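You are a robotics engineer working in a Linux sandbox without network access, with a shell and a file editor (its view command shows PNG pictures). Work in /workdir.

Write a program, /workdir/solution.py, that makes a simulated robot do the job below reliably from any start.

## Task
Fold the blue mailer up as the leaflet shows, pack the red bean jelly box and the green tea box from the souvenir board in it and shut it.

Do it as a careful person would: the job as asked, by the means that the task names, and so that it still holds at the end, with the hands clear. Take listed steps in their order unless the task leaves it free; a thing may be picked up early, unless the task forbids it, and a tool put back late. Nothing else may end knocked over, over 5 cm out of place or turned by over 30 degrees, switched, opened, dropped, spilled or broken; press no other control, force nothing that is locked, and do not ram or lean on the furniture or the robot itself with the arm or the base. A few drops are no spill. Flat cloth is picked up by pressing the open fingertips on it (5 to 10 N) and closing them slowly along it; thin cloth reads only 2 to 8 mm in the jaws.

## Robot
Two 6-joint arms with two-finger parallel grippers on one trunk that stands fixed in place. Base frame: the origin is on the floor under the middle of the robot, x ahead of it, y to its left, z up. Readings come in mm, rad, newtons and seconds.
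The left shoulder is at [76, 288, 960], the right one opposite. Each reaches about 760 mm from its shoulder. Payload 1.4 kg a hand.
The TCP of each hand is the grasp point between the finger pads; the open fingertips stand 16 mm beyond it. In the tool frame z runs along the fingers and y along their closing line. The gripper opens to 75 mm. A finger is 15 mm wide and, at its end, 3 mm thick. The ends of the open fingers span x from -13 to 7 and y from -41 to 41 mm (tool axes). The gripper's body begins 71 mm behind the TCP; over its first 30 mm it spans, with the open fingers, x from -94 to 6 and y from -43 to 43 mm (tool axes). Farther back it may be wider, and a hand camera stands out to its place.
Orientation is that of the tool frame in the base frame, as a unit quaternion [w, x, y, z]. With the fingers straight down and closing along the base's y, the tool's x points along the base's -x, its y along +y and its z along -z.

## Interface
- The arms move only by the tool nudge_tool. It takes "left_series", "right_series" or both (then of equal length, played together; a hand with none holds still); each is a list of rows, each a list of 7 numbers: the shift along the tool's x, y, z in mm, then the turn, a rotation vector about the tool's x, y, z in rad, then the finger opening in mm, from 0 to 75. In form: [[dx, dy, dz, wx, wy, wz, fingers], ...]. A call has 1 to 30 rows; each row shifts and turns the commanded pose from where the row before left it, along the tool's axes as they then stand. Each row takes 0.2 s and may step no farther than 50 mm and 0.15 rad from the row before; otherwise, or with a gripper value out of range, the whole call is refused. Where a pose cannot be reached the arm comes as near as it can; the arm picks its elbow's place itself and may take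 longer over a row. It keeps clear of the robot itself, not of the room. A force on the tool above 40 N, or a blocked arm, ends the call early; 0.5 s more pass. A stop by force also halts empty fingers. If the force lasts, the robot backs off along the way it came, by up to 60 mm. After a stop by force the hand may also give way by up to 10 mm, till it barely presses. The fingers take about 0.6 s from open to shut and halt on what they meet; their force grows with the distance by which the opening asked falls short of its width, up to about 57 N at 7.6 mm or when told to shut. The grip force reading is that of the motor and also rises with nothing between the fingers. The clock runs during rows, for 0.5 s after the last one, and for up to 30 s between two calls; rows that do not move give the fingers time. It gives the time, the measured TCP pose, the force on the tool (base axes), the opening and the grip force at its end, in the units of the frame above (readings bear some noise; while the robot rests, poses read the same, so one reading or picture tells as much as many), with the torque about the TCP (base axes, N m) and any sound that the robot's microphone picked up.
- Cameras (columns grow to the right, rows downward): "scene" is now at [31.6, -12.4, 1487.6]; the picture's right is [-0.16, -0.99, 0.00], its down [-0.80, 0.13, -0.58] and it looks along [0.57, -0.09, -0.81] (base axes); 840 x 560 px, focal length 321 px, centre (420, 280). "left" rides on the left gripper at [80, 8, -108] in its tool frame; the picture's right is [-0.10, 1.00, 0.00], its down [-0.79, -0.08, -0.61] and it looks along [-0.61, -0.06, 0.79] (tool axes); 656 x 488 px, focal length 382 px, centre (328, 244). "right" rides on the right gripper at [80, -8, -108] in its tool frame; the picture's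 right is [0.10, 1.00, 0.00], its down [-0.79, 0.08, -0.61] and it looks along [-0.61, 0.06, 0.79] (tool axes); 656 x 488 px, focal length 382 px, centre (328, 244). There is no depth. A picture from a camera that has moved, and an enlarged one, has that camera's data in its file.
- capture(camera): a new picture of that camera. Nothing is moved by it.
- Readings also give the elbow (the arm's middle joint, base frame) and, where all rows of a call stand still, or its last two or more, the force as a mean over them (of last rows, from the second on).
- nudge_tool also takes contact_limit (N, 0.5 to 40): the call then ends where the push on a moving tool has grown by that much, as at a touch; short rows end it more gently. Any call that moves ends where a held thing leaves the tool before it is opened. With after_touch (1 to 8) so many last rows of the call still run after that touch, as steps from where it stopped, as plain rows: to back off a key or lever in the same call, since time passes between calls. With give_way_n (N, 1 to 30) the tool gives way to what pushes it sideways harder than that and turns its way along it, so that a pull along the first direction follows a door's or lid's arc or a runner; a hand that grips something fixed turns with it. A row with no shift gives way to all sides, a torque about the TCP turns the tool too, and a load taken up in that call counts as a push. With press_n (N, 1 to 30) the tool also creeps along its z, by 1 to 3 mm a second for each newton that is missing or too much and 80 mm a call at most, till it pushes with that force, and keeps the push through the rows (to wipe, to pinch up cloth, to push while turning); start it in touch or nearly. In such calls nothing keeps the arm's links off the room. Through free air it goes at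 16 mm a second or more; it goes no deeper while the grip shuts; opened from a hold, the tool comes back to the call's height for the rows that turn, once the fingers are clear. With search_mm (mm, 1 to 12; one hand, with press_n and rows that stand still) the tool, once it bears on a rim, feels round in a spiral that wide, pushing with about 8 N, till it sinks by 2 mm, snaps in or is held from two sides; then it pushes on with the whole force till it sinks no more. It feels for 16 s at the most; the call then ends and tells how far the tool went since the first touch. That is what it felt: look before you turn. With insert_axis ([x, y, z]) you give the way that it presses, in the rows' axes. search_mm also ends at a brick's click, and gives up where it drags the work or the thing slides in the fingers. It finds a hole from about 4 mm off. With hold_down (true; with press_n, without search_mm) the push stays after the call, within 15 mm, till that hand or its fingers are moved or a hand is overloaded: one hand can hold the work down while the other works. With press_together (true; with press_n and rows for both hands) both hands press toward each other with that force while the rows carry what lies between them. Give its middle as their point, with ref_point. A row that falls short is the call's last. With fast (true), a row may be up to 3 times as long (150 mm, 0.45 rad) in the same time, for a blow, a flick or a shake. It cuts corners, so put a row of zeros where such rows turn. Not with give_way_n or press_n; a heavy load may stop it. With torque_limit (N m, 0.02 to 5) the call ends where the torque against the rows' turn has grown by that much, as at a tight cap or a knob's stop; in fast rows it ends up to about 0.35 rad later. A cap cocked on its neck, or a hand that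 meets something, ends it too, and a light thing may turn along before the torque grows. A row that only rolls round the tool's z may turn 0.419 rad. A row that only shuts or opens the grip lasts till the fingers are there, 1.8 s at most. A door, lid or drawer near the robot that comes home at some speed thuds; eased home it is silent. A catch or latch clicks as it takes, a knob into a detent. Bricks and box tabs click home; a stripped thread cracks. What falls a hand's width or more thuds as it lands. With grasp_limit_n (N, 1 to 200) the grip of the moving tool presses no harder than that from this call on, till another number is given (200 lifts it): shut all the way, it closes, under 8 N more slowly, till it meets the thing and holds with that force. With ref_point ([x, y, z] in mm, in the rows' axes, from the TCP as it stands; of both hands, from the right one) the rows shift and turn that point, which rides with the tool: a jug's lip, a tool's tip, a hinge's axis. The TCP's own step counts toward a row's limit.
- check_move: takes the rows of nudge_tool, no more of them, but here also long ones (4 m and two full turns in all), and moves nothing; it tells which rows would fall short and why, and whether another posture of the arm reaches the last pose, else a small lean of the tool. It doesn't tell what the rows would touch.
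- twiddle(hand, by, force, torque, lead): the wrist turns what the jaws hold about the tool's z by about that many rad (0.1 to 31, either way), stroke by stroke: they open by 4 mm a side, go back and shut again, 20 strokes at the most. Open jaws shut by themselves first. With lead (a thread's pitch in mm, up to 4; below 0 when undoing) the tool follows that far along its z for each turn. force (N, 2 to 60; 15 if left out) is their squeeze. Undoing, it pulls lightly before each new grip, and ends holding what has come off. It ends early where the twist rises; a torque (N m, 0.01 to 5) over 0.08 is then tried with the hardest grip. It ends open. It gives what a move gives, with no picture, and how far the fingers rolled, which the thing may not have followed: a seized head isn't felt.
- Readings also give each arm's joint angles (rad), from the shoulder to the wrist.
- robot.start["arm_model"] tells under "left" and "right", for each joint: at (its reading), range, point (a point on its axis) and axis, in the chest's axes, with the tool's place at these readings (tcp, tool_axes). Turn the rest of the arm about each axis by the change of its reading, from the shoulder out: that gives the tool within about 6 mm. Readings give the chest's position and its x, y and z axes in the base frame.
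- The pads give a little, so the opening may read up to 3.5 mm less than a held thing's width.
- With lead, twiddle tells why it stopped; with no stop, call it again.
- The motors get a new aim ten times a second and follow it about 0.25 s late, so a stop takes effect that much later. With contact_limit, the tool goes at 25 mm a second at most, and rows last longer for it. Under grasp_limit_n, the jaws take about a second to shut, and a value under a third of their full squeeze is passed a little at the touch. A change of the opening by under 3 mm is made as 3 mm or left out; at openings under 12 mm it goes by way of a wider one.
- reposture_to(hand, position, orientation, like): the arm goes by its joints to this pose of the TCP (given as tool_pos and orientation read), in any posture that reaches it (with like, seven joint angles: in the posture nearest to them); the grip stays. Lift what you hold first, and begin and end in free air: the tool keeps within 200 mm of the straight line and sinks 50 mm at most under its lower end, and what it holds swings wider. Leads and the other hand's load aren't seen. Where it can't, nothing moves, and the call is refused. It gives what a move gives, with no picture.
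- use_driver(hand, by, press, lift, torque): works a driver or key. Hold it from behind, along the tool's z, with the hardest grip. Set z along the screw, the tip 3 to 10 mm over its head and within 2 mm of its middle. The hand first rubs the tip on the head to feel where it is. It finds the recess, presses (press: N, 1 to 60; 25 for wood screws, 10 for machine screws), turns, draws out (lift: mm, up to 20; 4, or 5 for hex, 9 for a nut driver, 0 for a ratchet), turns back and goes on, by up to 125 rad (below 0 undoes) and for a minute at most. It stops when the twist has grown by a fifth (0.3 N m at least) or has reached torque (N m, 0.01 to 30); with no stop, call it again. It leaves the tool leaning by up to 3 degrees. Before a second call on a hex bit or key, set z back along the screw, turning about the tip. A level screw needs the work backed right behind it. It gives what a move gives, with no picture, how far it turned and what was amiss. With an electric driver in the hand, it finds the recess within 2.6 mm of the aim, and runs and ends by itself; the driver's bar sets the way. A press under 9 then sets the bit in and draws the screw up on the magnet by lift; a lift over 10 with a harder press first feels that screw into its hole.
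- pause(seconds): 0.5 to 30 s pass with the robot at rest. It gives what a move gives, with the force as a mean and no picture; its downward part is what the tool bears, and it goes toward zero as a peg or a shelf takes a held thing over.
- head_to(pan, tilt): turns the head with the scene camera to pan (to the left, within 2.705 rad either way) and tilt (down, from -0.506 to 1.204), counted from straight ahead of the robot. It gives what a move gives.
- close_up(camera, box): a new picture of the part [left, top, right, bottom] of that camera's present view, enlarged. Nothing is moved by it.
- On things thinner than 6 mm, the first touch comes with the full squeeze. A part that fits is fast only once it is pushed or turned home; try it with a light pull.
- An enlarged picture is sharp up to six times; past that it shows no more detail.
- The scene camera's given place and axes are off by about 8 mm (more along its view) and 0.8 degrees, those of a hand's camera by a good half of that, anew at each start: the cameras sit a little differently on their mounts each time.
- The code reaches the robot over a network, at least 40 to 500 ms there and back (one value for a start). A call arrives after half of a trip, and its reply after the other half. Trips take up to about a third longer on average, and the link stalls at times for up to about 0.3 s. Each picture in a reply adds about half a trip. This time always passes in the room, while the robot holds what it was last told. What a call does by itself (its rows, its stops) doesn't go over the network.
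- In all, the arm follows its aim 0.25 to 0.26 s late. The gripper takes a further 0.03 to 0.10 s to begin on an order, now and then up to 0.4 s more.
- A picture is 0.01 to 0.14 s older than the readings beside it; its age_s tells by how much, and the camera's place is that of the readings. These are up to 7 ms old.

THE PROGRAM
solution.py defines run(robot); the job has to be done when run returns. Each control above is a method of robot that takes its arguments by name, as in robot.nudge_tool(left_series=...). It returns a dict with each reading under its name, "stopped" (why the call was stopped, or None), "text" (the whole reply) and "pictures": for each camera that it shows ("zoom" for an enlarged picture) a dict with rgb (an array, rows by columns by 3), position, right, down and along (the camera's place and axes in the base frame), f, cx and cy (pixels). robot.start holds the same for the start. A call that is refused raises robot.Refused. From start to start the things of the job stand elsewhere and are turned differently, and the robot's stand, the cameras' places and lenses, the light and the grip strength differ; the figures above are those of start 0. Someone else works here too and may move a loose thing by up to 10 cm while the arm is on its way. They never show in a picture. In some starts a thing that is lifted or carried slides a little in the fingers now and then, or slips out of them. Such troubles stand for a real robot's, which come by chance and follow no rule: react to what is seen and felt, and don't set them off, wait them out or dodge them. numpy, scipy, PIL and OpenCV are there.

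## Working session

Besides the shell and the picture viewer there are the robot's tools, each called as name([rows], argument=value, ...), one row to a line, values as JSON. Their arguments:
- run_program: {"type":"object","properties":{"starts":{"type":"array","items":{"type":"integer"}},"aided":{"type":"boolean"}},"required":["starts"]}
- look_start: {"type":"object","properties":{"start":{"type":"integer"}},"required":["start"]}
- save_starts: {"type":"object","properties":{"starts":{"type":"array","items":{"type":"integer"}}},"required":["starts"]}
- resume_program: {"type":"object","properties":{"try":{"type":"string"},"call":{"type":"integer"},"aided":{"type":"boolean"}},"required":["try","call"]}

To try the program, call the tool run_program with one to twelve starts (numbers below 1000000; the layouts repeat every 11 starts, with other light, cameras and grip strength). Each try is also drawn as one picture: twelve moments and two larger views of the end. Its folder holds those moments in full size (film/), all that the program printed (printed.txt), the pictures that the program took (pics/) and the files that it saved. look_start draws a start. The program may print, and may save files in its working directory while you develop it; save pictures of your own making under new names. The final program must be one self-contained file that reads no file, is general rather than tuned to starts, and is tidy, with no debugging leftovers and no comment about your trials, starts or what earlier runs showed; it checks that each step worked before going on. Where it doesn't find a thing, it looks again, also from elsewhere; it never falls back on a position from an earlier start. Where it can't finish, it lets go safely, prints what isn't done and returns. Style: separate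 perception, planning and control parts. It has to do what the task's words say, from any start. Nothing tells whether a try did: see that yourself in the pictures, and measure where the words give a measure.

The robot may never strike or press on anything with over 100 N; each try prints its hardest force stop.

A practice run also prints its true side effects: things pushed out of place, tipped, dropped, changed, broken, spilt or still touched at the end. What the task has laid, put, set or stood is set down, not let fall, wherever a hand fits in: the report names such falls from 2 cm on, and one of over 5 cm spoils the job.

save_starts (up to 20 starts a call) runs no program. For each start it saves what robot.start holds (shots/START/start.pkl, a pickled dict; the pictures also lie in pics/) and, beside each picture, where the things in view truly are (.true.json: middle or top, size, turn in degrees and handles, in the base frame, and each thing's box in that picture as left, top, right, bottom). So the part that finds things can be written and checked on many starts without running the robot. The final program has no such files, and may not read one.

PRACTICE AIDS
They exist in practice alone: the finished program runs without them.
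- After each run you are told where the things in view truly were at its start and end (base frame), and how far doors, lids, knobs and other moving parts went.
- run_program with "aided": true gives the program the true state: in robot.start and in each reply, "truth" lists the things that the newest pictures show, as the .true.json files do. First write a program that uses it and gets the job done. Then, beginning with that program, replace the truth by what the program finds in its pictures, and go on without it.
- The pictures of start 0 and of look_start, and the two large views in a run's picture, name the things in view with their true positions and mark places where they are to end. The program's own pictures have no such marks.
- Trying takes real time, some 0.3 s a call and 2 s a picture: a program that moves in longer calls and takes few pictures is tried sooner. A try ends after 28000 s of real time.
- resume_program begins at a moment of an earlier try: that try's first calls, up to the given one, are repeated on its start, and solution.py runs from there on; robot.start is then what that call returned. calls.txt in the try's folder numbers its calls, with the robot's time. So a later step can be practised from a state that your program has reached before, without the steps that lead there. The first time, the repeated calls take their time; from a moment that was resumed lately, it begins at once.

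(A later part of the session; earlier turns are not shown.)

View /workdir/tmp/m.png

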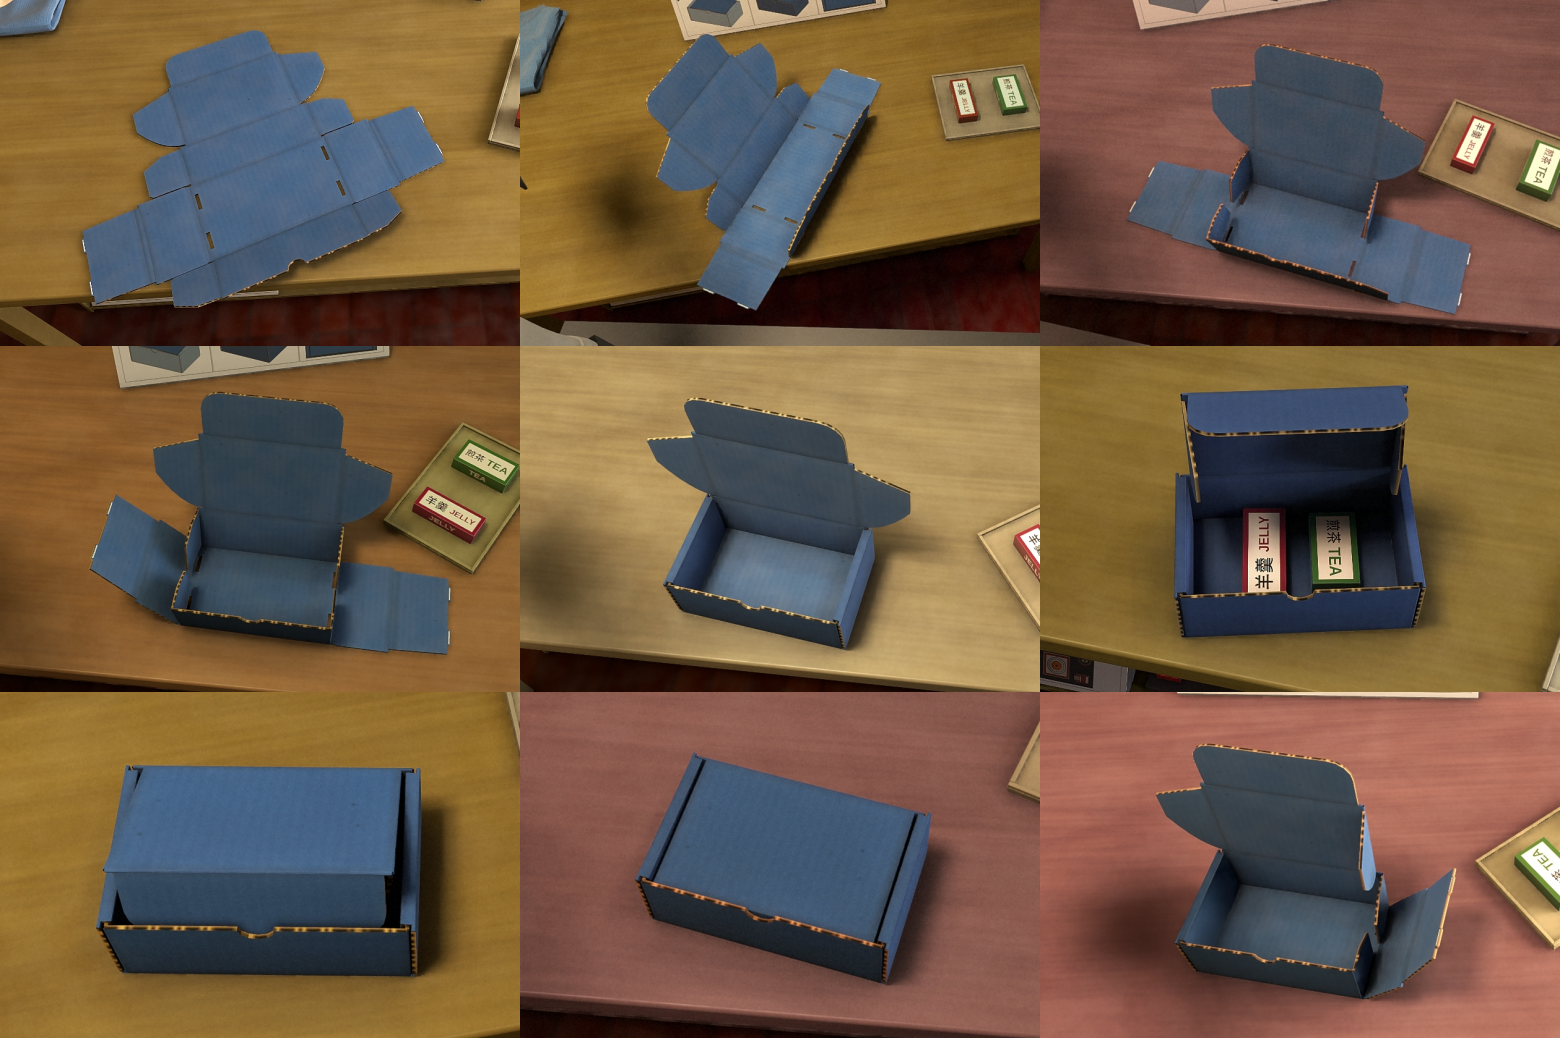

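```bash
cd /workdir && wc src/*.py dev/aid.py dev/data.py && cat src/10_*.py src/20_*.py
```

```text
    90    293   2408 src/10_geometry.py
   146    964   7176 src/20_mailer.py
   162   1151   8467 src/30_arm.py
   136    825   6371 src/40_vision.py
    56    335   3012 src/42_scene.py
   270   1787  14670 src/45_planning.py
   178    944   8909 src/50_control.py
    45    188   2015 src/60_hands.py
   109    612   5781 src/65_eyes.py
   563   3790  31189 src/70_job.py
   169   1039   9010 src/80_steps.py
    92    366   5681 dev/aid.py
    19     70   1370 dev/data.py
  2035  12364 106059 total
import math
import re
from collections import Counter, namedtuple
from contextlib import suppress
from functools import lru_cache
from itertools import product

import cv2
import numpy as np
from scipy.spatial import cKDTree
from scipy.spatial.transform import Rotation

# ---------------------------------------------------------------------------
# Geometry (millimetres; angles in degrees unless they are joint angles)
# ---------------------------------------------------------------------------
X, Y, Z = np.eye(3)
HANDS = ("left", "right")


class Trouble(Exception):
    """A step cannot be done."""


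def unit(v):
    v = np.asarray(v, float)
    return v / math.sqrt(v @ v)


def cross(a, b):
    return np.array([a[1] * b[2] - a[2] * b[1], a[2] * b[0] - a[0] * b[2], a[0] * b[1] - a[1] * b[0]])


def from_rotvec(v):
    return cv2.Rodrigues(np.asarray(v, float))[0]


def to_rotvec(R):
    return Rotation.from_matrix(R).as_rotvec()


def turn(axis, degrees):
    return from_rotvec(unit(axis) * math.radians(degrees))


def turns(axis, degrees):
    return Rotation.from_rotvec(np.outer(degrees, axis), degrees=True).as_matrix()


def axes_from(z, x=None, y=None):
    """Axes with the given z whose x (or y) is nearest to the given direction."""
    z = unit(z)
    if x is None:
        x = cross(y, z)
    x = unit(x - z * np.dot(x, z))
    return np.column_stack([x, cross(z, x), z])


class Frame:
    """A rigid placement: origin p and axes R."""

    def __init__(self, p=(0, 0, 0), R=np.eye(3)):
        self.p, self.R = np.asarray(p, float), R

    def __call__(self, points):
        return np.asarray(points, float) @ self.R.T + self.p

    def __matmul__(self, other):
        return Frame(self(other.p), self.R @ other.R)

    def local(self, points):
        return (np.asarray(points, float) - self.p) @ self.R

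    def inverse(self):
        return Frame(-self.p @ self.R, self.R.T)

    def shifted(self, by):
        return Frame(self.p + by, self.R)

    def turned(self, R, about):
        return Frame(about + R @ (self.p - about), R @ self.R)

    def towards(self, other, share):
        return Frame(self.p + (other.p - self.p) * share, self.R @ from_rotvec(to_rotvec(self.R.T @ other.R) * share))


def placed(point, R, at):
    """The frame with axes R whose own point `at` lies on `point`."""
    return Frame(np.asarray(point, float) - R @ np.asarray(at, float), R)


# ---------------------------------------------------------------------------
# The mailer's cut. Its frame: origin on the table under the middle of the
# floor panel, y towards the lid. Side +1 is the right one (x > 0).
# ---------------------------------------------------------------------------
CARD = 3.0
SPRING = 13.0
RAISED = 14.0
HANDLES = {"front": 0, "tuck": 6, "wingL": 14, "wingR": 14, "fearL": 20, "fearR": 20}        # with what each costs to raise
SIDES = (1, -1)
SUFFIX = {1: "R", -1: "L"}
Panel = namedtuple("Panel", "parent hinge outward outline")
Card = namedtuple("Card", "points sheets")          # the mailer as an obstacle: points on it, and its panels' frames


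def _cut():
    def mirrored(points):
        return [(-x, y) for x, y in points][::-1]

    corner = [(56 + 22 * math.cos(a), 269 + 22 * math.sin(a)) for a in np.linspace(0, math.pi / 2, 5)]
    notch = [(-11 * math.cos(a), -122 + 11 * math.sin(a)) for a in np.linspace(0, math.pi, 7)]
    ear = [(90.5, 60), (139, 60), (142.7, 64), (142.7, 104), (118, 118), (90.5, 120)]
    wing = [(83, 125), (93, 127), (103, 131.5), (113, 139.5), (124, 151.5), (138.4, 171), (138.4, 206), (83, 225.5)]
    cut = {
        "floor": Panel(None, (0, 0), (0, 1), [(-93.4, -56.5), (93.4, -56.5), (93.4, 56.5), (-93.4, 56.5)]),
        "front": Panel("floor", (0, -56.5), (0, -1), [(-90.5, -122), *notch, (90.5, -122), (90.5, -56.5), (-90.5, -56.5)]),
        "back": Panel("floor", (0, 56.5), (0, 1), [(-90.5, 56.5), (90.5, 56.5), (90.5, 122), (-90.5, 122)]),
        "lid": Panel("back", (0, 121.5), (0, 1), [(-83, 122), (83, 122), (83, 232.3), (-83, 232.3)]),
        "tuck": Panel("lid", (0, 231), (0, 1), [(-78, 232.3), (78, 232.3), *corner, *mirrored(corner)]),
    }
    for side in SIDES:
        s = SUFFIX[side]
        for name, parent, (x, y), outline in (
                ("fear", "front", (89.7, -84), [(x, -y) for x, y in ear][::-1]),
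                ("bear", "back", (89.7, 84), ear),
                ("outer", "floor", (93.4, 0), [(93.4, -58), (159, -58), (159, 58), (93.4, 58)]),
                ("top", "outer" + s, (158.2, 0), [(159, -54.2), (164.9, -54), (164.9, 54), (159, 54.2)]),
                ("inner", "top" + s, (164.9, 0), [(164.9, -54), (228.5, -51.2), (228.5, 51.2), (164.9, 54)]),
                ("wing", "lid", (82, 188), wing)):
            cut[name + s] = Panel(parent, (side * x, y), (side, 0), outline if side > 0 else mirrored(outline))
    return cut


PANELS = _cut()
NAMES = list(PANELS)
OUTLINES = {name: np.c_[panel.outline, np.zeros(len(panel.outline))] for name, panel in PANELS.items()}
LENGTH = {name: max(np.subtract(panel.outline, panel.hinge) @ panel.outward) for name, panel in PANELS.items()}
SLOTS = [[(side * 86.4 + dx, y + dy) for dx, dy in ((-2.3, -12), (-2.3, 12), (2.3, 12), (2.3, -12))]
         for side in SIDES for y in (30, -30)]


def inside(outline, points):
    a = np.asarray(outline, float)[:, None]
    b = np.roll(a, -1, 0)
    x, y = points[None, :, 0], points[None, :, 1]
    crossing = (b[..., 0] - a[..., 0]) * (y - a[..., 1]) / (b[..., 1] - a[..., 1] + 1e-12) + a[..., 0]
    return (((a[..., 1] > y) != (b[..., 1] > y)) & (x < crossing)).sum(0) % 2 == 1


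def _edge_samples(step=5.0):
    """Rows of: panel, x, y, outward normal x, y, whether another panel joins there."""
    rows = []
    for k, (name, panel) in enumerate(PANELS.items()):
        for ring in [panel.outline] + (SLOTS if name == "floor" else []):
            for a, b in zip(np.array(ring), np.roll(ring, -1, 0)):
                count = max(1, round(np.linalg.norm(b - a) / step))
                normal = unit([b[1] - a[1], a[0] - b[0]])
                points = a + np.outer((np.arange(count) + 0.5) / count, b - a)
                joined = np.any([inside(p.outline, points + 0.8 * normal) for p in PANELS.values()], 0)
                rows += [(k, *p, *normal, j and ring is panel.outline) for p, j in zip(points, joined)]
    return np.array(rows)


EDGES = _edge_samples()


def _surface_samples(step=14.0):
    samples = {}
    for k, (name, panel) in enumerate(PANELS.items()):
        low, high = np.min(panel.outline, 0), np.max(panel.outline, 0)
        grid = np.mgrid[low[0] + step:high[0] - 5:step, low[1] + step:high[1] - 5:step].reshape(2, -1).T
        points = np.vstack([grid[inside(panel.outline, grid)], EDGES[EDGES[:, 0] == k, 1:3][::2]])
        samples[name] = np.c_[points, np.zeros(len(points))]
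    return samples


SURFACES = _surface_samples()


def rest_angle(top):
    """Where a crease comes to rest after it has been bent this far."""
    return 0.6 * (top - 13)


def strength(name):
    """The moment (N mm) under which a crease gives way; it has bent by SPRING degrees by then."""
    return 1.1 * np.ptp(np.array(PANELS[name].outline) @ np.abs(PANELS[name].outward[::-1]))


class Mailer:
    """The mailer as it stands: its frame and the angle of each crease (0 is flat)."""

    def __init__(self, frame, angles=None):
        self.frame = frame
        self.angles = {name: 0.0 for name in NAMES[1:]} | (angles or {})
        self.panels = {"floor": frame @ Frame([0, 0, CARD / 2])}      # a panel's own z is 0 inside the card
        for name in NAMES[1:]:
            parent, hinge, outward, _ = PANELS[name]
            R = turn([outward[1], -outward[0], 0], self.angles[name])
            self.panels[name] = self.panels[parent] @ Frame().turned(R, np.array([*hinge, 0]))

    def bent(self, angles):
        return Mailer(self.frame, self.angles | angles)

    def loaded(self, name, point, force):
        """The shape while a force on a panel strains the free creases that carry it."""
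        angles = {}
        while (name := PANELS[name].parent) != "floor":
            crease = self.crease(name)
            if name == "lid" or self.angles["outerL"] < 80 and self.angles["outerR"] < 80:
                angles[name] = self.angles[name] + SPRING * cross(point - crease.p, force) @ crease.R[:, 0] / strength(name)
        return self.bent(angles)

    def moved(self, frame):
        return Mailer(frame, self.angles)

    def handles(self):
        """The flaps that stand up far enough from a flat panel to be pinched."""
        return [name for name in HANDLES if self.angles[name] > RAISED and self.crease(name).R[2, 2] > 0.99]

    def outlines(self):
        return [frame(OUTLINES[name]) for name, frame in self.panels.items()]

    def card(self, without=()):
        sheets = {name: frame for name, frame in self.panels.items() if name not in without}
        return Card(np.vstack([frame(SURFACES[name]) for name, frame in sheets.items()]), sheets)

    def crease(self, name):
        """A crease's frame: its panel turns about x, and lies along y while it is flat."""
        parent, hinge, outward, _ = PANELS[name]
        return self.panels[parent] @ Frame([*hinge, 0], axes_from(Z, y=np.array([*outward, 0.0])))

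    def around(self, name, along, radius, angle, under=0.0):
        """The point at a radius and angle from a crease, `along` it, and `under` a panel standing at that angle."""
        return self.crease(name)(np.multiply.outer(along, X) + turn(X, angle) @ [0, radius, -under])
```

```bash
cd /workdir && cat src/40_*.py src/42_*.py src/65_*.py
```

```text
# ---------------------------------------------------------------------------
# Perception
# ---------------------------------------------------------------------------
class Picture:
    def __init__(self, shot):
        self.rgb = cv2.GaussianBlur(shot["rgb"].astype(np.float32), (0, 0), 0.8)
        axes = Rotation.from_matrix(np.column_stack([shot["right"], shot["down"], shot["along"]])).as_matrix()
        self.camera = Frame(shot["position"], axes)
        self.f = shot["f"]
        self.centre = np.array([shot["cx"], shot["cy"]]) - 0.5
        self.hidden = np.zeros(self.rgb.shape[:2], np.uint8)

    def project(self, points, camera=None):
        d = (camera or self.camera).local(points)
        return self.centre + self.f * d[..., :2] / np.maximum(d[..., 2:], 1)

    def shows(self, uv):
        h, w = self.hidden.shape
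        within = (uv[..., 0] > 1) & (uv[..., 0] < w - 2) & (uv[..., 1] > 1) & (uv[..., 1] < h - 2)
        return within & (sample(self.hidden, uv) == 0)

    def hide(self, hulls, grow):
        mask = np.zeros_like(self.hidden)
        for hull in hulls:
            if self.camera.local(hull)[:, 2].max() > 1:
                cv2.fillConvexPoly(mask, cv2.convexHull(self.project(hull).round().astype(np.int32)), 255)
        self.hidden |= cv2.dilate(mask, np.ones((2 * grow + 1, 2 * grow + 1), np.uint8))


def sample(image, uv):
    flat = uv.reshape(len(uv), -1, 2).astype(np.float32)
    values = cv2.remap(image, flat, None, cv2.INTER_LINEAR, borderMode=cv2.BORDER_REPLICATE)
    return values.reshape(uv.shape[:-1] + image.shape[2:])


def blueness(rgb):
    return (rgb[..., 2] - rgb[..., 0]) / (rgb[..., 2] + rgb[..., 0] + 20)


def find_edges(picture, uv, normals, reach, level):
    """How far along each normal (pixels) the blue card ends, and where such an end was found."""
    s = np.arange(-reach - 4, reach + 2.01, 0.5)
    lines = uv[:, None] + normals[:, None] * s[None, :, None]
    rgb, seen = sample(picture.rgb, lines), picture.shows(lines)
    blue, total = rgb[..., 2] - rgb[..., 0], rgb[..., 2] + rgb[..., 0] + 20
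    step = blue[:, 6:-6] - blue[:, 10:-2]
    drop = step / total[:, :-12]
    good = (blue[:, :-12] / total[:, :-12] > level - 0.12) & seen[:, :-12] & seen[:, 12:] & seen[:, 8:-4] & (drop > 0.04)
    good[:, 1:-1] &= (step[:, 1:-1] >= step[:, :-2]) & (step[:, 1:-1] >= step[:, 2:])
    good[:, [0, -1]] = False
    s = s[8:-4]
    best = np.clip(np.argmax(good * np.minimum(drop, 0.12) * (1 - 0.6 * np.abs(s) / reach), 1), 1, len(s) - 2)
    rows = np.arange(len(best))
    a, b, c = step[rows, best - 1], step[rows, best], step[rows, best + 1]
    return s[best] + 0.25 * np.clip((a - c) / np.minimum(a - 2 * b + c, -1e-6), -2, 2), good[rows, best]


def nudged(camera, x):
    """The camera shifted by x[:3] and turned by x[3:] / 300 about a point as far ahead as its fingertips."""
    return camera.turned(from_rotvec(x[3:] / 300), camera([0, 0, 130])).shifted(x[:3])


def nudge_between(a, b):
    return np.r_[b([0, 0, 130]) - a([0, 0, 130]), 300 * to_rotvec(b.R @ a.R.T)]


def register_blank(picture, camera, reaches, spread):
    """Fits the camera's frame (given in the mailer's) to the flat blank's outline.

    Returns that frame, the information matrix of the fit and the share of the visible outline that was found.
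    """
    edges = EDGES[EDGES[:, 5] == 0]
    points = np.c_[edges[:, 1:3], np.full(len(edges), CARD)]
    outward = np.c_[edges[:, 3:5], np.zeros(len(edges))]
    grid = picture.project([(x, y, CARD) for x in range(-80, 81, 10) for y in range(-110, 220, 10)], camera)
    grid = grid[picture.shows(grid)]
    if len(grid) < 20:
        return camera, np.zeros((6, 6)), 0
    level = np.median(blueness(sample(picture.rgb, grid)))
    prior = np.diag(1 / np.repeat(spread, 3) ** 2)
    x = np.zeros(6)
    for reach in reaches:
        now = nudged(camera, x)
        uv = picture.project(points, now)
        along = picture.project(points + np.cross(Z, outward), now) - uv
        normals = along[:, ::-1] * [-1, 1] / (np.linalg.norm(along, axis=1, keepdims=True) + 1e-9)
        normals *= np.sign(((picture.project(points + outward, now) - uv) * normals).sum(1, keepdims=True))
        offset, found = find_edges(picture, uv, normals, reach, level)
        visible = picture.shows(uv) & (now.local(points)[:, 2] > 30)
        found &= now.local(points)[:, 2] > 30
        target = (uv + normals * offset[:, None])[found]

        def misfit(x):
            return ((picture.project(points[found], nudged(camera, x)) - target) * normals[found]).sum(1)

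        for _ in range(3):
            r = misfit(x)
            J = np.array([(misfit(x + 0.1 * d) - r) / 0.1 for d in np.eye(6)]).T
            weight = (1 + (4 * r / reach) ** 2) ** -1.5 / (3 * (reach / 4) ** 2)
            information = J.T @ (J * weight[:, None])
            x -= np.linalg.solve(information + prior, J.T @ (weight * r) + prior @ x)
    return nudged(camera, x), information, (np.abs(r) < 1.5).sum() / max(visible.sum(), 40)


Sighting = namedtuple("Sighting", "hand q give mount camera information")


def gauss_newton(misfit, x, rounds):
    for _ in range(rounds):
        r = misfit(x)
        J = np.array([(misfit(x + 0.01 * d) - r) / 0.01 for d in np.eye(len(x))]).T
        x = x - np.linalg.solve(J.T @ J, J.T @ r)
    return x


def calibrate(arms, sightings, guess, spread):
    """Finds both arms' errors and the blank's frame from hand pictures of the blank; returns that frame."""
    count = len(Arm.ERROR_SPREAD)
    weights = [np.linalg.cholesky(np.linalg.inv(np.linalg.inv(s.information + 1e-4 * np.eye(6)) + 0.3 * np.eye(6))).T
               for s in sightings]

    def apply(u):
        for k, arm in enumerate(arms.values()):
            arm.set_errors(u[4 + k * count:4 + (k + 1) * count] * Arm.ERROR_SPREAD)
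        return Frame(guess.p + u[:3] * spread[:3], turn(Z, u[3] * spread[3]) @ guess.R)

    def misfit(u):
        into_blank = apply(u).inverse()
        parts = [w @ nudge_between(s.camera, into_blank @ arms[s.hand].true_camera(s.q, s.give, s.mount))
                 for s, w in zip(sightings, weights)]
        return np.concatenate([r / (1 + r @ r / 40) ** 0.25 for r in parts] + [u])

    start = np.concatenate([np.zeros(4)] + [arm.errors / Arm.ERROR_SPREAD for arm in arms.values()])
    return apply(gauss_newton(misfit, start, 3))


class TopView:
    """A picture laid out flat at the table's height; rows run along x and columns along y."""

    LOW, HIGH, STEP = np.array([100, -900]), np.array([1000, 900]), 3

    def __init__(self, picture, height):
        grid = np.mgrid[self.LOW[0]:self.HIGH[0]:self.STEP, self.LOW[1]:self.HIGH[1]:self.STEP].transpose(1, 2, 0)
        self.points = np.dstack([grid, np.full(grid.shape[:2], height)])
        uv = picture.project(self.points)
        self.rgb, self.seen = sample(picture.rgb, uv), picture.shows(uv)

    def covered(self, outlines):
        mask = np.zeros(self.seen.shape, np.uint8)
        for outline in outlines:
            cv2.fillPoly(mask, [((outline[:, :2] - self.LOW)[:, ::-1] / self.STEP).round().astype(np.int32)], 1)
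        return mask > 0


def grown(mask, by):
    """A mask widened by so many pixels, or narrowed if that is below 0."""
    disc = cv2.getStructuringElement(cv2.MORPH_ELLIPSE, (2 * abs(by) + 1, 2 * abs(by) + 1))
    return (cv2.dilate if by > 0 else cv2.erode)(mask.astype(np.uint8), disc) > 0


def spot_blank(picture, height):
    """About where the flat blank lies, or None."""
    view = TopView(picture, height)
    blue = (np.clip((blueness(view.rgb) - 0.03) / 0.05, -1, 1) * view.seen).astype(np.float32)
    blue = cv2.copyMakeBorder(cv2.resize(blue, None, fx=0.5, fy=0.5, interpolation=cv2.INTER_AREA), 55, 55, 55, 55, cv2.BORDER_CONSTANT)
    best, frame = 0.35, None
    for yaw in range(0, 360, 3):
        shape = view.covered(Mailer(Frame(view.points[110, 110], turn(Z, yaw))).outlines())[:221:2, :221:2]
        template = (2.0 * shape - grown(shape, 5)).astype(np.float32)
        _, score, _, (column, row) = cv2.minMaxLoc(cv2.matchTemplate(blue, template, cv2.TM_CCORR) / np.abs(template).sum())
        if score > best:
            best, frame = score, Frame(view.points[2 * row, 2 * column], turn(Z, yaw))
    return frame


def map_table(picture, blank):
    """The table top's outline, and points on the rims of the things that lie on it beside the blank."""
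    view = TopView(picture, blank.frame.p[2])
    shade = np.log(cv2.GaussianBlur(view.rgb, (0, 0), 1) + 10)
    card = grown(view.covered(blank.outlines()), 6)
    unlike = shade - np.median(shade[grown(card, 10) & ~card & view.seen], 0)
    light = unlike.mean(2)
    slope = np.linalg.norm(np.gradient(shade, axis=(0, 1)), axis=0).max(2)
    bare = (np.abs(unlike - light[..., None]).max(2) < 0.15) & (np.abs(light + 0.1) < 0.55) & (slope < 0.045) & view.seen
    labels = cv2.connectedComponents(grown(bare | card, -3).astype(np.uint8))[1]
    bare = grown(grown(bare, -5) & (labels == np.median(labels[card])), 5) & ~card
    outline = cv2.convexHull(view.points[bare, :2].astype(np.float32))[:, 0]
    rims = grown(view.covered([outline]) & view.seen, -8) & ~card & (slope > 0.055)
    labels = cv2.connectedComponents(grown(rims, 3).astype(np.uint8))[1]
    return outline, thinned(view.points[rims & (np.bincount(labels[rims], minlength=1)[labels] > 150)], 14)


USUAL_TABLE = 740.0
GLOBE = np.array([unit(v) for v in product((-1, 0, 1), repeat=3) if any(v)])


class Eyes:
    """Takes pictures, each with its camera where it truly stands and the robot's own parts masked."""

    def __init__(self, body):
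        self.body = body
        self.askew = Frame()                # the scene camera's true frame in its given one
        self.whole = None

    def _scene(self, shot):
        picture = Picture(shot)
        picture.camera = picture.camera @ self.askew
        for hand, arm in self.body.arms.items():
            pose = self.body.pose(hand)
            links = [centre + GLOBE * 55 for centre in arm.postures(pose.p[None], pose.R[None])[2][0]]
            picture.hide(links + [arm.foot + GLOBE * 90] + [pose(hull) for hull in hand_hulls(self.body.opening(hand))], 6)
        return picture

    def scene_picture(self):
        self.whole = self._scene(self.body.note(self.body.robot.capture(camera="scene"))["pictures"]["scene"])
        return self.whole

    def close_up(self, points, margin):
        """The part of the scene camera's view that holds these points, enlarged."""
        size = np.array(self.whole.hidden.shape[::-1])
        uv = self.whole.project((np.reshape(points, (-1, 1, 3)) + GLOBE * margin).reshape(-1, 3))
        half = size * np.clip((np.ptp(uv, axis=0) / size).max(), 1 / 6, 1) / 2
        middle = np.clip((uv.min(0) + uv.max(0)) / 2, half, size - half)
        box = [int(v) for v in (*(middle - half), *(middle + half))]
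        return self._scene(self.body.note(self.body.robot.close_up(camera="scene", box=box))["pictures"]["zoom"])

    def view_of_blank(self, blank):
        """The scene camera's frame in the flat blank's, or None where the blank isn't about there."""
        picture = self.close_up(np.vstack(blank.outlines()), 45)
        camera, _, share = register_blank(picture, blank.frame.inverse() @ picture.camera, (25, 18, 12, 8, 5, 3, 3), np.array([30.0, 15]))
        return camera if share > 0.6 else None

    def find_blank(self):
        for head in (None, (0.3, 1.0), (-0.3, 1.0), (0.7, 0.9), (-0.7, 0.9)):
            if head:
                self.body.note(self.body.robot.head_to(pan=head[0], tilt=head[1]))
                self.body.pause(1)
            frame = spot_blank(self.scene_picture(), USUAL_TABLE)
            camera = frame and self.view_of_blank(Mailer(frame))
            if camera:
                level = axes_from(Z, x=(self.whole.camera.R @ camera.R.T)[:, 0])
                return Mailer(placed(self.whole.camera.p, level, camera.p))
        raise Trouble("the flat mailer was not found")

    def align(self, camera):
        """Takes note of where the scene camera truly is."""
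        self.askew = self.askew @ self.whole.camera.inverse() @ camera
        self.whole.camera = camera

    def hand_picture(self, hand):
        body = self.body
        picture = Picture(body.note(body.robot.capture(camera=hand))["pictures"][hand])
        w, x, y, z = body.reply[hand + "_orientation"]
        read = Frame(body.reply[hand + "_tool_pos"], Rotation.from_quat([x, y, z, w]).as_matrix())
        picture.mount = read.inverse() @ picture.camera
        picture.camera = body.arms[hand].true_camera(body.joints(hand), body.give(hand), picture.mount)
        picture.hide([body.pose(hand)(hull) for hull in hand_hulls(body.opening(hand))[:9]], 10)
        return picture


def survey_poses(arm, room, mailer, solid, count=10):
    """Postures, as unlike as can be, in which a hand's camera sees the flat blank."""
    rng = np.random.default_rng(1)
    R = ANY_AXES[rng.integers(len(ANY_AXES), size=40000)]
    p = mailer.frame(rng.uniform([-220, -150, 70], [220, 170, 180], (len(R), 3)))
    eye, gaze = p + R @ [80, 0, -108], R @ [-0.35, 0, 0.93]
    seen = mailer.frame.local(eye + gaze * (room.table - eye[:, 2:]) / np.minimum(gaze[:, 2:], -0.01))
    good = (gaze[:, 2] < -0.5) & (np.abs(seen[:, 0]) < 120) & (np.abs(seen[:, 1] - 20) < 90)
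    q, cost = room.strain(arm, p[good], R[good], 75, mailer.card(), solid, 45)
    q = q[(cost < 1.5) & (q[:, 2] < 2.45)]
    if len(q) < count:
        raise Trouble("the %s hand cannot look at the mailer" % arm.hand)
    chosen = [q[np.argmin(np.linalg.norm(q[:, 4:], axis=1))]]
    while len(chosen) < count:
        chosen.append(q[np.argmax(np.linalg.norm((q[:, None] - chosen) * [2, 2, 2, 1, 1, 0.6], axis=2).min(1))])
    tour = [chosen.pop(0)]
    while chosen:
        tour.append(chosen.pop(int(np.argmin(np.abs(np.array(chosen) - tour[-1]).max(1)))))
    return [arm.true_pose(q) for q in tour]


def survey(eyes, hands, mailer, spread):
    """Calibrates both arms on the flat blank; returns the blank as the arms find it."""
    body, guess, sightings = eyes.body, mailer.frame, []
    for hand in sorted(HANDS, key=lambda hand: np.linalg.norm(body.arms[hand].foot - guess.p)):
        for pose in survey_poses(body.arms[hand], hands.room, mailer, hands.solid(hand)):
            if body.arms[hand].solve(pose)[1] < 0.07:
                continue
            hands.travel(hand, pose, 75, mailer)
            picture = eyes.hand_picture(hand)
            camera, information, share = register_blank(picture, mailer.frame.inverse() @ picture.camera,
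                                                        (50, 40, 30, 20, 12, 8, 5, 3, 3), np.array([8.0, 15]))
            if share > 0.5:
                sightings.append(Sighting(hand, body.joints(hand), body.give(hand), picture.mount, camera, information))
                mailer = Mailer(calibrate(body.arms, sightings, guess, spread))
        if sum(sighting.hand == hand for sighting in sightings) < 4:
            raise Trouble("the %s hand's camera did not find the mailer" % hand)
        hands.park(hand, mailer)
    return mailer
```

```bash
cd /workdir && cat src/80_*.py dev/aid.py dev/data.py dev/e40.py dev/tail.py dev/mk.sh
```

```text
# ---------------------------------------------------------------------------
# The job: look, and do the first thing that is not yet as the leaflet shows
# ---------------------------------------------------------------------------
# Stations: where before the robot (x, y, turn) both arms get at the mailer best.
FACING, BROADSIDE, ASLANT = (420, 130, -28), (410, 100, -89), (405, 120, -62)
DETOURS = np.array(list(product(range(-45, 106, 15), range(-150, 201, 25), range(-28, 29, 7))))
DETOUR_SCALE = np.array([50, 90, 14])
GOODS = ("red bean jelly box", "green tea box")
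BERTH = 29                  # how far from the mailer's middle each box is to lie
TRIES = 7

Step = namedtuple("Step", "what station planner skill arguments", defaults=((),))


def get_ready(robot):
    """Finds the blank, calibrates the arms and the scene camera on it, and maps the table."""
    body = Body(robot)
    eyes, hands = Eyes(body), Hands(body, Room(USUAL_TABLE + 60))
    for hand in HANDS:
        hands.park(hand, Mailer(Frame()))
    for _ in range(3):
        seen = eyes.find_blank()
        before = eyes.view_of_blank(seen)
        hands.room = Room(seen.frame.p[2])
        hands.room.things = balls(map_table(eyes.whole, seen)[1] + Z * 25, 20)
        blank = survey(eyes, hands, seen, np.array([8, 8, 8, 1]))
        after = eyes.view_of_blank(seen)
        if before and after and np.abs(before.local(seen.frame.local(seen.card().points)) - after.local(seen.frame.local(seen.card().points))).max() < 4:
            eyes.align(blank.frame @ before.towards(after, 0.5))
            outline, rims = map_table(eyes.scene_picture(), blank)
            hands.room = Room(blank.frame.p[2], outline)
            hands.room.things = balls(rims + Z * 8, 0)
            return Job(eyes, hands, blank)
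    raise Trouble("the flat mailer did not lie still")


class Job(Skills):
    def __init__(self, eyes, hands, mailer):
        super().__init__(hands, mailer)
        self.eyes = eyes
        self.goods = {}
        self.slides = Counter()

    def handle_step(self):
        """Raises one more flap by which the mailer can be slid."""
        m = self.mailer

        def cost(name):
            if name in m.handles() or m.crease(name).R[2, 2] < 0.99:
                return math.inf
            return cheapest(self.prise_routes(m, name)).cost + HANDLES[name] + 4 * self.tries["raise the flap " + name]

        name = min(HANDLES, key=cost)
        return Step("raise the flap " + name, None, self.prise_routes, self.prise, (name,))

    def wall_step(self):
        a = self.mailer.angles
        if not self.mailer.handles():
            return self.handle_step()
        for name in ("front", "tuck")[:1 + (a["back"] < 40)]:
            if a[name] <= RAISED and (name == "front" or a["back"] < 8):
                return Step("raise the flap " + name, FACING, self.prise_routes, self.prise, (name,))
        if a["back"] < 40:
            return Step("lift the lid", FACING, self.lift_routes, self.lift_lid)
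        for wall, least, planner, skill in (("front", 64, self.front_routes, self.fold_front), ("back", 71, self.back_routes, self.fold_back)):
            if a[wall] < least and max(a[wall[0] + "earL"], a[wall[0] + "earR"]) < 30:
                return Step("fold up the %s wall" % wall, FACING, planner, skill)
            if a[wall] < least - 4:
                return Step("set the %s wall upright" % wall, BROADSIDE, self.true_routes, self.true_up, (wall,))

    def side_step(self, sides):
        a = self.mailer.angles
        for name in (ear + SUFFIX[side] for ear in ("bear", "fear") for side in sides if a["outer" + SUFFIX[side]] < 30):
            if a[name] < 68:
                return Step("fold in the ear " + name, BROADSIDE, self.sweep_routes, self.sweep, (name, 143, 87))
        side = sides[0]
        wing = "wing" + SUFFIX[side]
        if a[wing] > 24:
            return Step("bend back the lid's " + wing, BROADSIDE, self.sweep_routes, self.sweep, (wing, -25, 12))
        if a["outer" + SUFFIX[side]] < 30:
            return Step("raise the side wall " + SUFFIX[side], BROADSIDE, self.raise_routes, self.raise_side, (side,))
        roll = Step("roll the side wall " + SUFFIX[side], BROADSIDE, self.side_routes, self.roll_side, (side,))
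        upright = Step("set the back wall upright", BROADSIDE, self.true_routes, self.true_up, ("back",))
        return upright if len(sides) == 2 and a["back"] < 86 and self.tries[upright.what] < self.tries[roll.what] + 3 else roll

    def pack_step(self):
        m = self.mailer
        places = {name: m.frame.local(good.frame.p) for name, good in self.goods.items()}
        loose = [self.goods[name] for name, place in places.items() if np.any(np.abs(place - (0, 4, 0)) > (62, 30, 12))]
        if not loose:
            return None
        if len(loose) == 2:
            side = min(SIDES, key=lambda side: sum(min(50, cheapest(self.pack_routes(m, good, side * x)).cost)
                                                   for good, x in zip(loose, (BERTH, -BERTH))))
        else:
            side = next(-1 if place[0] > 0 else 1 for name, place in places.items() if name != loose[0].name)
        return Step("pack the " + loose[0].name, ASLANT, self.pack_routes, self.pack, (loose[0], side * BERTH))

    def lid_step(self):
        m = self.mailer
        a = m.angles
        _, y, z = m.frame.local(m.around("tuck", 0, LENGTH["tuck"], a["tuck"]))
        if y > -56 and z < 66:
            return Step("shut the lid", None, self.shut_routes, self.shut) if a["lid"] < 87 or not self.tries["shut the lid"] else None
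        for name in ("wingL", "wingR"):
            if a[name] < 86 and a["lid"] < 20:
                return Step("fold in the lid's " + name, ASLANT, self.wing_routes, self.sweep, (name, 162, 98))
        if a["tuck"] < 52:
            return Step("bend the tuck flap", ASLANT, self.bend_routes, self.bend_tuck)
        return Step("tuck the lid in", ASLANT, self.tuck_routes, self.tuck_in)

    def next_step(self):
        self.latched = {side for side in self.latched if self.mailer.angles["outer" + SUFFIX[side]] > 70}
        sides = [side for side in (-1, 1) if side not in self.latched]
        return (len(sides) == 2 and self.wall_step()) or (sides and self.side_step(sides)) or self.pack_step() or self.lid_step()

    def awkwardness(self, frame, card, spare):
        """A cost for the mailer's standing over the table's edge or close to other things."""
        overhang = max(0, spare - 5 - self.room.support(frame(OUTLINES["floor"])))
        return (overhang / 8) ** 2 + (max(0, 1.5 * spare - self.room.clearance(frame(card))) / 8) ** 2

    def better_place(self, step, cost):
        """A frame near the step's station at which it costs clearly less, or None."""
        card = self.mailer.frame.local(self.mailer.card().points)
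        detours = DETOURS / DETOUR_SCALE
        costs, weighed = (detours ** 2).sum(1), np.zeros(len(detours), bool)
        best, place, planned = cost - 2, None, 0
        while costs.min() + 4 < min(best, 40) and planned < (12 if place else 30):
            k = np.argmin(costs)
            x, y, yaw = step.station + DETOURS[k]
            frame = Frame([x, y, self.room.table], turn(Z, yaw))
            if not weighed[k]:
                costs[k], weighed[k] = costs[k] + self.awkwardness(frame, card, 22), True
                continue
            total = costs[k] + cheapest(step.planner(self.mailer.moved(frame), *step.arguments)).cost
            if total < best:
                best, place = total, frame
            costs[np.linalg.norm(detours - detours[k], axis=1) < 0.55], planned = np.inf, planned + 1
        return place

    def attempt(self, step):
        """Does a step, or first slides the mailer to where the arms can do it."""
        m = self.mailer
        route = cheapest(step.planner(m, *step.arguments))
        cost = route.cost + self.awkwardness(m.frame, m.frame.local(m.card().points), 0)
        self.mark("STEP %s: %s %.1f %.1f" % (step.what, route.hand, route.cost, cost))
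        if step.station and cost > 8 + 2 * self.slides[step.what] and self.slides[step.what] < TRIES:
            place = self.better_place(step, cost + 6 - 3 * self.slides[step.what])
            if place:
                self.slides[step.what] += 1
                if not self.slide(place):
                    self.attempt(self.handle_step())
                return
        self.tries[step.what] += 1
        if not math.isfinite(route.cost):
            raise Trouble("no way was found to " + step.what)
        step.skill(route, *step.arguments)

    def work(self):
        self.look()
        while step := self.next_step():
            if self.tries[step.what] >= TRIES:
                raise Trouble("could not " + step.what)
            try:
                self.attempt(step)
            except Trouble as trouble:
                print("Trying to %s: %s" % (step.what, trouble))
                self.let_go()
            self.look()


# ---- dev helpers
import pickle, sys, os, types, time, glob, traceback
np.set_printoptions(precision=1, suppress=True, linewidth=200)
TRUTH={}; FRESH=[]; DEV=dict(G=Frame(),cap=2600,marks=True,hist=[],t0=time.time()); LAST={}
SHORT={'front wall':'front','back wall':'back','lid':'lid','tuck flap':'tuck'}
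for w,s in (('left','L'),('right','R')):
    SHORT.update({w+' front ear':'fear'+s,w+' back ear':'bear'+s,w+' outer wall':'outer'+s,w+' wall top':'top'+s,w+' inner wall':'inner'+s,w+' lid wing':'wing'+s})
_print=print
def log(*a):
    with open('log.txt','a') as f: _print(*a,file=f)
def print(*a): log('PRINT',*a); DEV['hist'].append('!')
class Halt(BaseException): pass
class Counted:
    def __init__(s,robot,n=0): s._r=robot; s.n=n; s.start=robot.start; s.Refused=robot.Refused; s.see(robot.start)
    def see(s,r):
        if r.get('truth'):
            FRESH[:]=[t['name'].replace('blue mailer ','') for t in r['truth']]
            for n,t in zip(FRESH,r['truth']): TRUTH[n]=t
        s.t=r.get('time_s',s.__dict__.get('t',0))
    def __getattr__(s,k):
        f=getattr(s._r,k)
        def g(**kw):
            s.n+=1; r=f(**kw); s.see(r)
            if r.get('heard'): log('  SOUND',s.n,r['heard'])
            if r.get('stopped'): log('  STOP',s.n,str(r['stopped'])[:90])
            return r
        return g
def which_start(): return int(os.getcwd().rsplit('start',1)[1].split('_')[0])
def yaw_of(F): return math.degrees(math.atan2(F.R[1,0],F.R[0,0]))
def truth_mailer():
    t=TRUTH['blue mailer']; M=Frame(np.array(t['centre'])-[0,0,1.5],turn(Z,t['yaw']))
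    A=[(SHORT[n],TRUTH[n]) for n in FRESH if n in SHORT and PANELS[SHORT[n]].parent=='floor']
    if len(A)>1:
        a=np.array([PANELS[n].hinge for n,_ in A]+[(0,0)]); w=np.array([p['pivot'][:2] for _,p in A]+[t['centre'][:2]])
        za=(a-a.mean(0))@[1,1j]; zw=(w-w.mean(0))@[1,1j]; R=turn(Z,np.degrees(np.angle((zw*za.conj()).sum())))
        M=Frame([*(w.mean(0)-R[:2,:2]@a.mean(0)),M.p[2]],R)
    return Mailer(DEV['G']@M,{SHORT[n]:TRUTH[n]['now'] for n in TRUTH if n in SHORT})
def true_good(n):
    t=TRUTH[n]; return Good(n,DEV['G']@Frame(np.array(t['centre'])-Z*t['size'][2]/2,turn(Z,t['yaw'])),t['size'])
def state(tag):
    t=TRUTH['blue mailer']; now={SHORT[n]:TRUTH[n]['now'] for n in FRESH if n in SHORT}
    now.update(x=t['centre'][0],y=t['centre'][1],yaw=t['yaw'],tilt=t.get('tilt',0))
    for n in GOODS:
        if n in TRUTH: now.update({n[0]+k:v for k,v in zip('xyzwt',[*TRUTH[n]['centre'],TRUTH[n]['yaw'],TRUTH[n].get('tilt',0)])})
    ch={k:v for k,v in now.items() if abs(v-LAST.get(k,0))>1.4}; LAST.update(ch)
    log(tag,' '.join(f"{k}={v:.0f}" for k,v in sorted(ch.items())))
def _mark(self,tag,hand=None,name=None,pic=False):
    b=self.body; r=b.robot
    if tag.startswith('STEP'):
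        log(tag,f'#{r.n} t={r.t:.0f}'); w=tag[5:].split(':')[0].split(); DEV['hist'].append(w[0][:4]+'-'+(w[-1] if w[-1] not in('wall','box','flap','in','upright') else w[2][:5])); return
    if not DEV['marks'] or not TRUTH or not hand: return log(' ',tag)
    r.capture(camera=hand); seen=set(FRESH)
    if pic: self.eyes.close_up(self.mailer.frame([0,0,60]),170)
    elif name and not any(SHORT.get(n)==name for n in seen): r.capture(camera='scene')
    FRESH[:]=seen|set(FRESH)
    state(f"  {tag} #{r.n} {self.mailer.frame.local(b.pose(hand)(TIP)).round().astype(int)} g{b.opening(hand):.0f}/{b.reply[hand+'_grasp_force']:.0f}")
Skills.mark=_mark
_slide=Skills.slide
def _s(self,goal):
    log(f'  SLIDE {goal.p[:2]} {yaw_of(goal):.0f}'); DEV['hist'][-1]='~'; return _slide(self,goal)
Skills.slide=_s
def packed(pic):
    return dict(p=pic.camera.p,R=pic.camera.R,f=pic.f,centre=pic.centre,hidden=cv2.imencode('.png',pic.hidden)[1])
def flat(m): return (m.frame.p.copy(),m.frame.R,dict(m.angles))
def keep(kind,job,pic,**more):
    n=job.body.robot.n
    pickle.dump(dict(pic=packed(pic),n=n,true=flat(truth_mailer()) if TRUTH else None,guess=flat(job.mailer),fresh=[SHORT.get(x,x) for x in FRESH],latched=set(job.latched),
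        goods={g:(true_good(g).frame.p,true_good(g).frame.R,true_good(g).size) for g in GOODS if g in TRUTH},last=DEV['hist'][-1:],outline=job.room.outline,**more),open(f'{kind}_{n:04d}.pkl','wb'))
def aided_look(self):
    self.clear(); pic=self.eyes.close_up(np.vstack(self.mailer.outlines()),45); keep('look',self,pic)
    m=truth_mailer(); m.frame.p[2]=self.room.table; self.mailer=m.moved(m.frame); state('LOOK')
    if not self.goods or len(self.latched)==2 and self.pack_step():
        self.eyes.scene_picture(); keep('wide',self,self.eyes.whole)
        keep('goods',self,self.eyes.close_up([true_good(n).frame.p for n in GOODS],70))
        self.goods={n:true_good(n) for n in GOODS}
    checkpoint(self)
def _mod():
    m=types.ModuleType(__name__); m.__dict__.update(globals()); sys.modules['<run_path>']=m
def checkpoint(job):
    _mod(); r=job.body.robot; job.body.robot=None; job.body.reply={k:v for k,v in job.body.reply.items() if k!='pictures'}; rgb=job.eyes.whole.rgb; job.eyes.whole.rgb=None
    pickle.dump((job,TRUTH,DEV['G']),open(f'ck_{r.n}.pkl','wb')); job.body.robot=r; job.eyes.whole.rgb=rgb
    if r.t>DEV['cap']: raise Halt
def resume(robot,run,n):
    _mod(); job,T,DEV['G']=pickle.load(open(glob.glob(f'/workdir/runs/{run}*/ck_{n}.pkl')[0],'rb')); TRUTH.update(T); job.body.robot=Counted(robot,n); return job
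def begin(robot):
    robot=Counted(robot); M=truth_mailer().frame if TRUTH else None
    job=get_ready(robot)
    if M:
        DEV['G']=job.mailer.frame@M.inverse(); log('READY',job.mailer.frame.p-M.p,round(yaw_of(DEV['G']),2),robot.t,'askew',job.eyes.askew.p,np.degrees(to_rotvec(job.eyes.askew.R)))
    return job
exec(open('/workdir/dev/off.py').read())
import json,os,sys
def load(f):
    d=pickle.load(open(f,'rb')); c=d['pic']; D=os.path.dirname(f); kind='scene' if 'wide_' in f else d.get('cam','zoom')
    C=[]
    for j in glob.glob(f'{D}/pics/*_{kind}.json'):
        J=json.load(open(j)); k=int(os.path.basename(j).split('_')[0])
        if abs(J['f']-c['f'])<.01 and abs(J['cx']-.5-c['centre'][0])<.01 and abs(J['cy']-.5-c['centre'][1])<.01: C.append((abs(k-d['n']),j))
    d['off']=min(C)[0]; d['raw']=cv2.imread(min(C)[1][:-4]+'png')[...,::-1].copy()
    p=Picture(dict(rgb=d['raw'],right=c['R'][:,0],down=c['R'][:,1],along=c['R'][:,2],position=c['p'],f=c['f'],cx=c['centre'][0]+.5,cy=c['centre'][1]+.5)); p.hidden=cv2.imdecode(c['hidden'],0)
    d['p']=p; d['file']=f
    for k in('true','guess','seen'):
        if d.get(k): d[k]=Mailer(Frame(d[k][0],d[k][1]),d[k][2])
    return d
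def files(run='081',kind='look'): return sorted(glob.glob(f'/workdir/runs/{run}*/{kind}_*.pkl'))
def tile(ims,cols,w=500):
    ims=[cv2.resize(np.ascontiguousarray(i),(w,w*i.shape[0]//i.shape[1]),interpolation=cv2.INTER_AREA) for i in ims]; h=max(i.shape[0] for i in ims)
    ims=[np.pad(i,((0,h-i.shape[0]),(0,0),(0,0))) for i in ims]; ims+=[ims[0]*0]*(-len(ims)%cols)
    cv2.imwrite('/workdir/tmp/m.png',np.vstack([np.hstack(ims[i:i+cols]) for i in range(0,len(ims),cols)])[...,::-1])
Job.look=aided_look; TRIES=4
def run(robot):
    begin(robot).work()

_run=run
def run(robot):
    try: _run(robot); _print('DONE',end=' ')
    except BaseException as e:
        _print('EXC',repr(e)[:200],[(f.name,f.lineno) for f in traceback.extract_tb(e.__traceback__)][2:])
    _print(' '.join(DEV['hist']),f'cpu {time.process_time():.0f} wall {time.time()-DEV["t0"]:.0f}')
#!/bin/bash
cd /workdir; cat src/[1-8]*.py dev/aid.py "$@" dev/tail.py > solution.py; python -m py_compile solution.py
```

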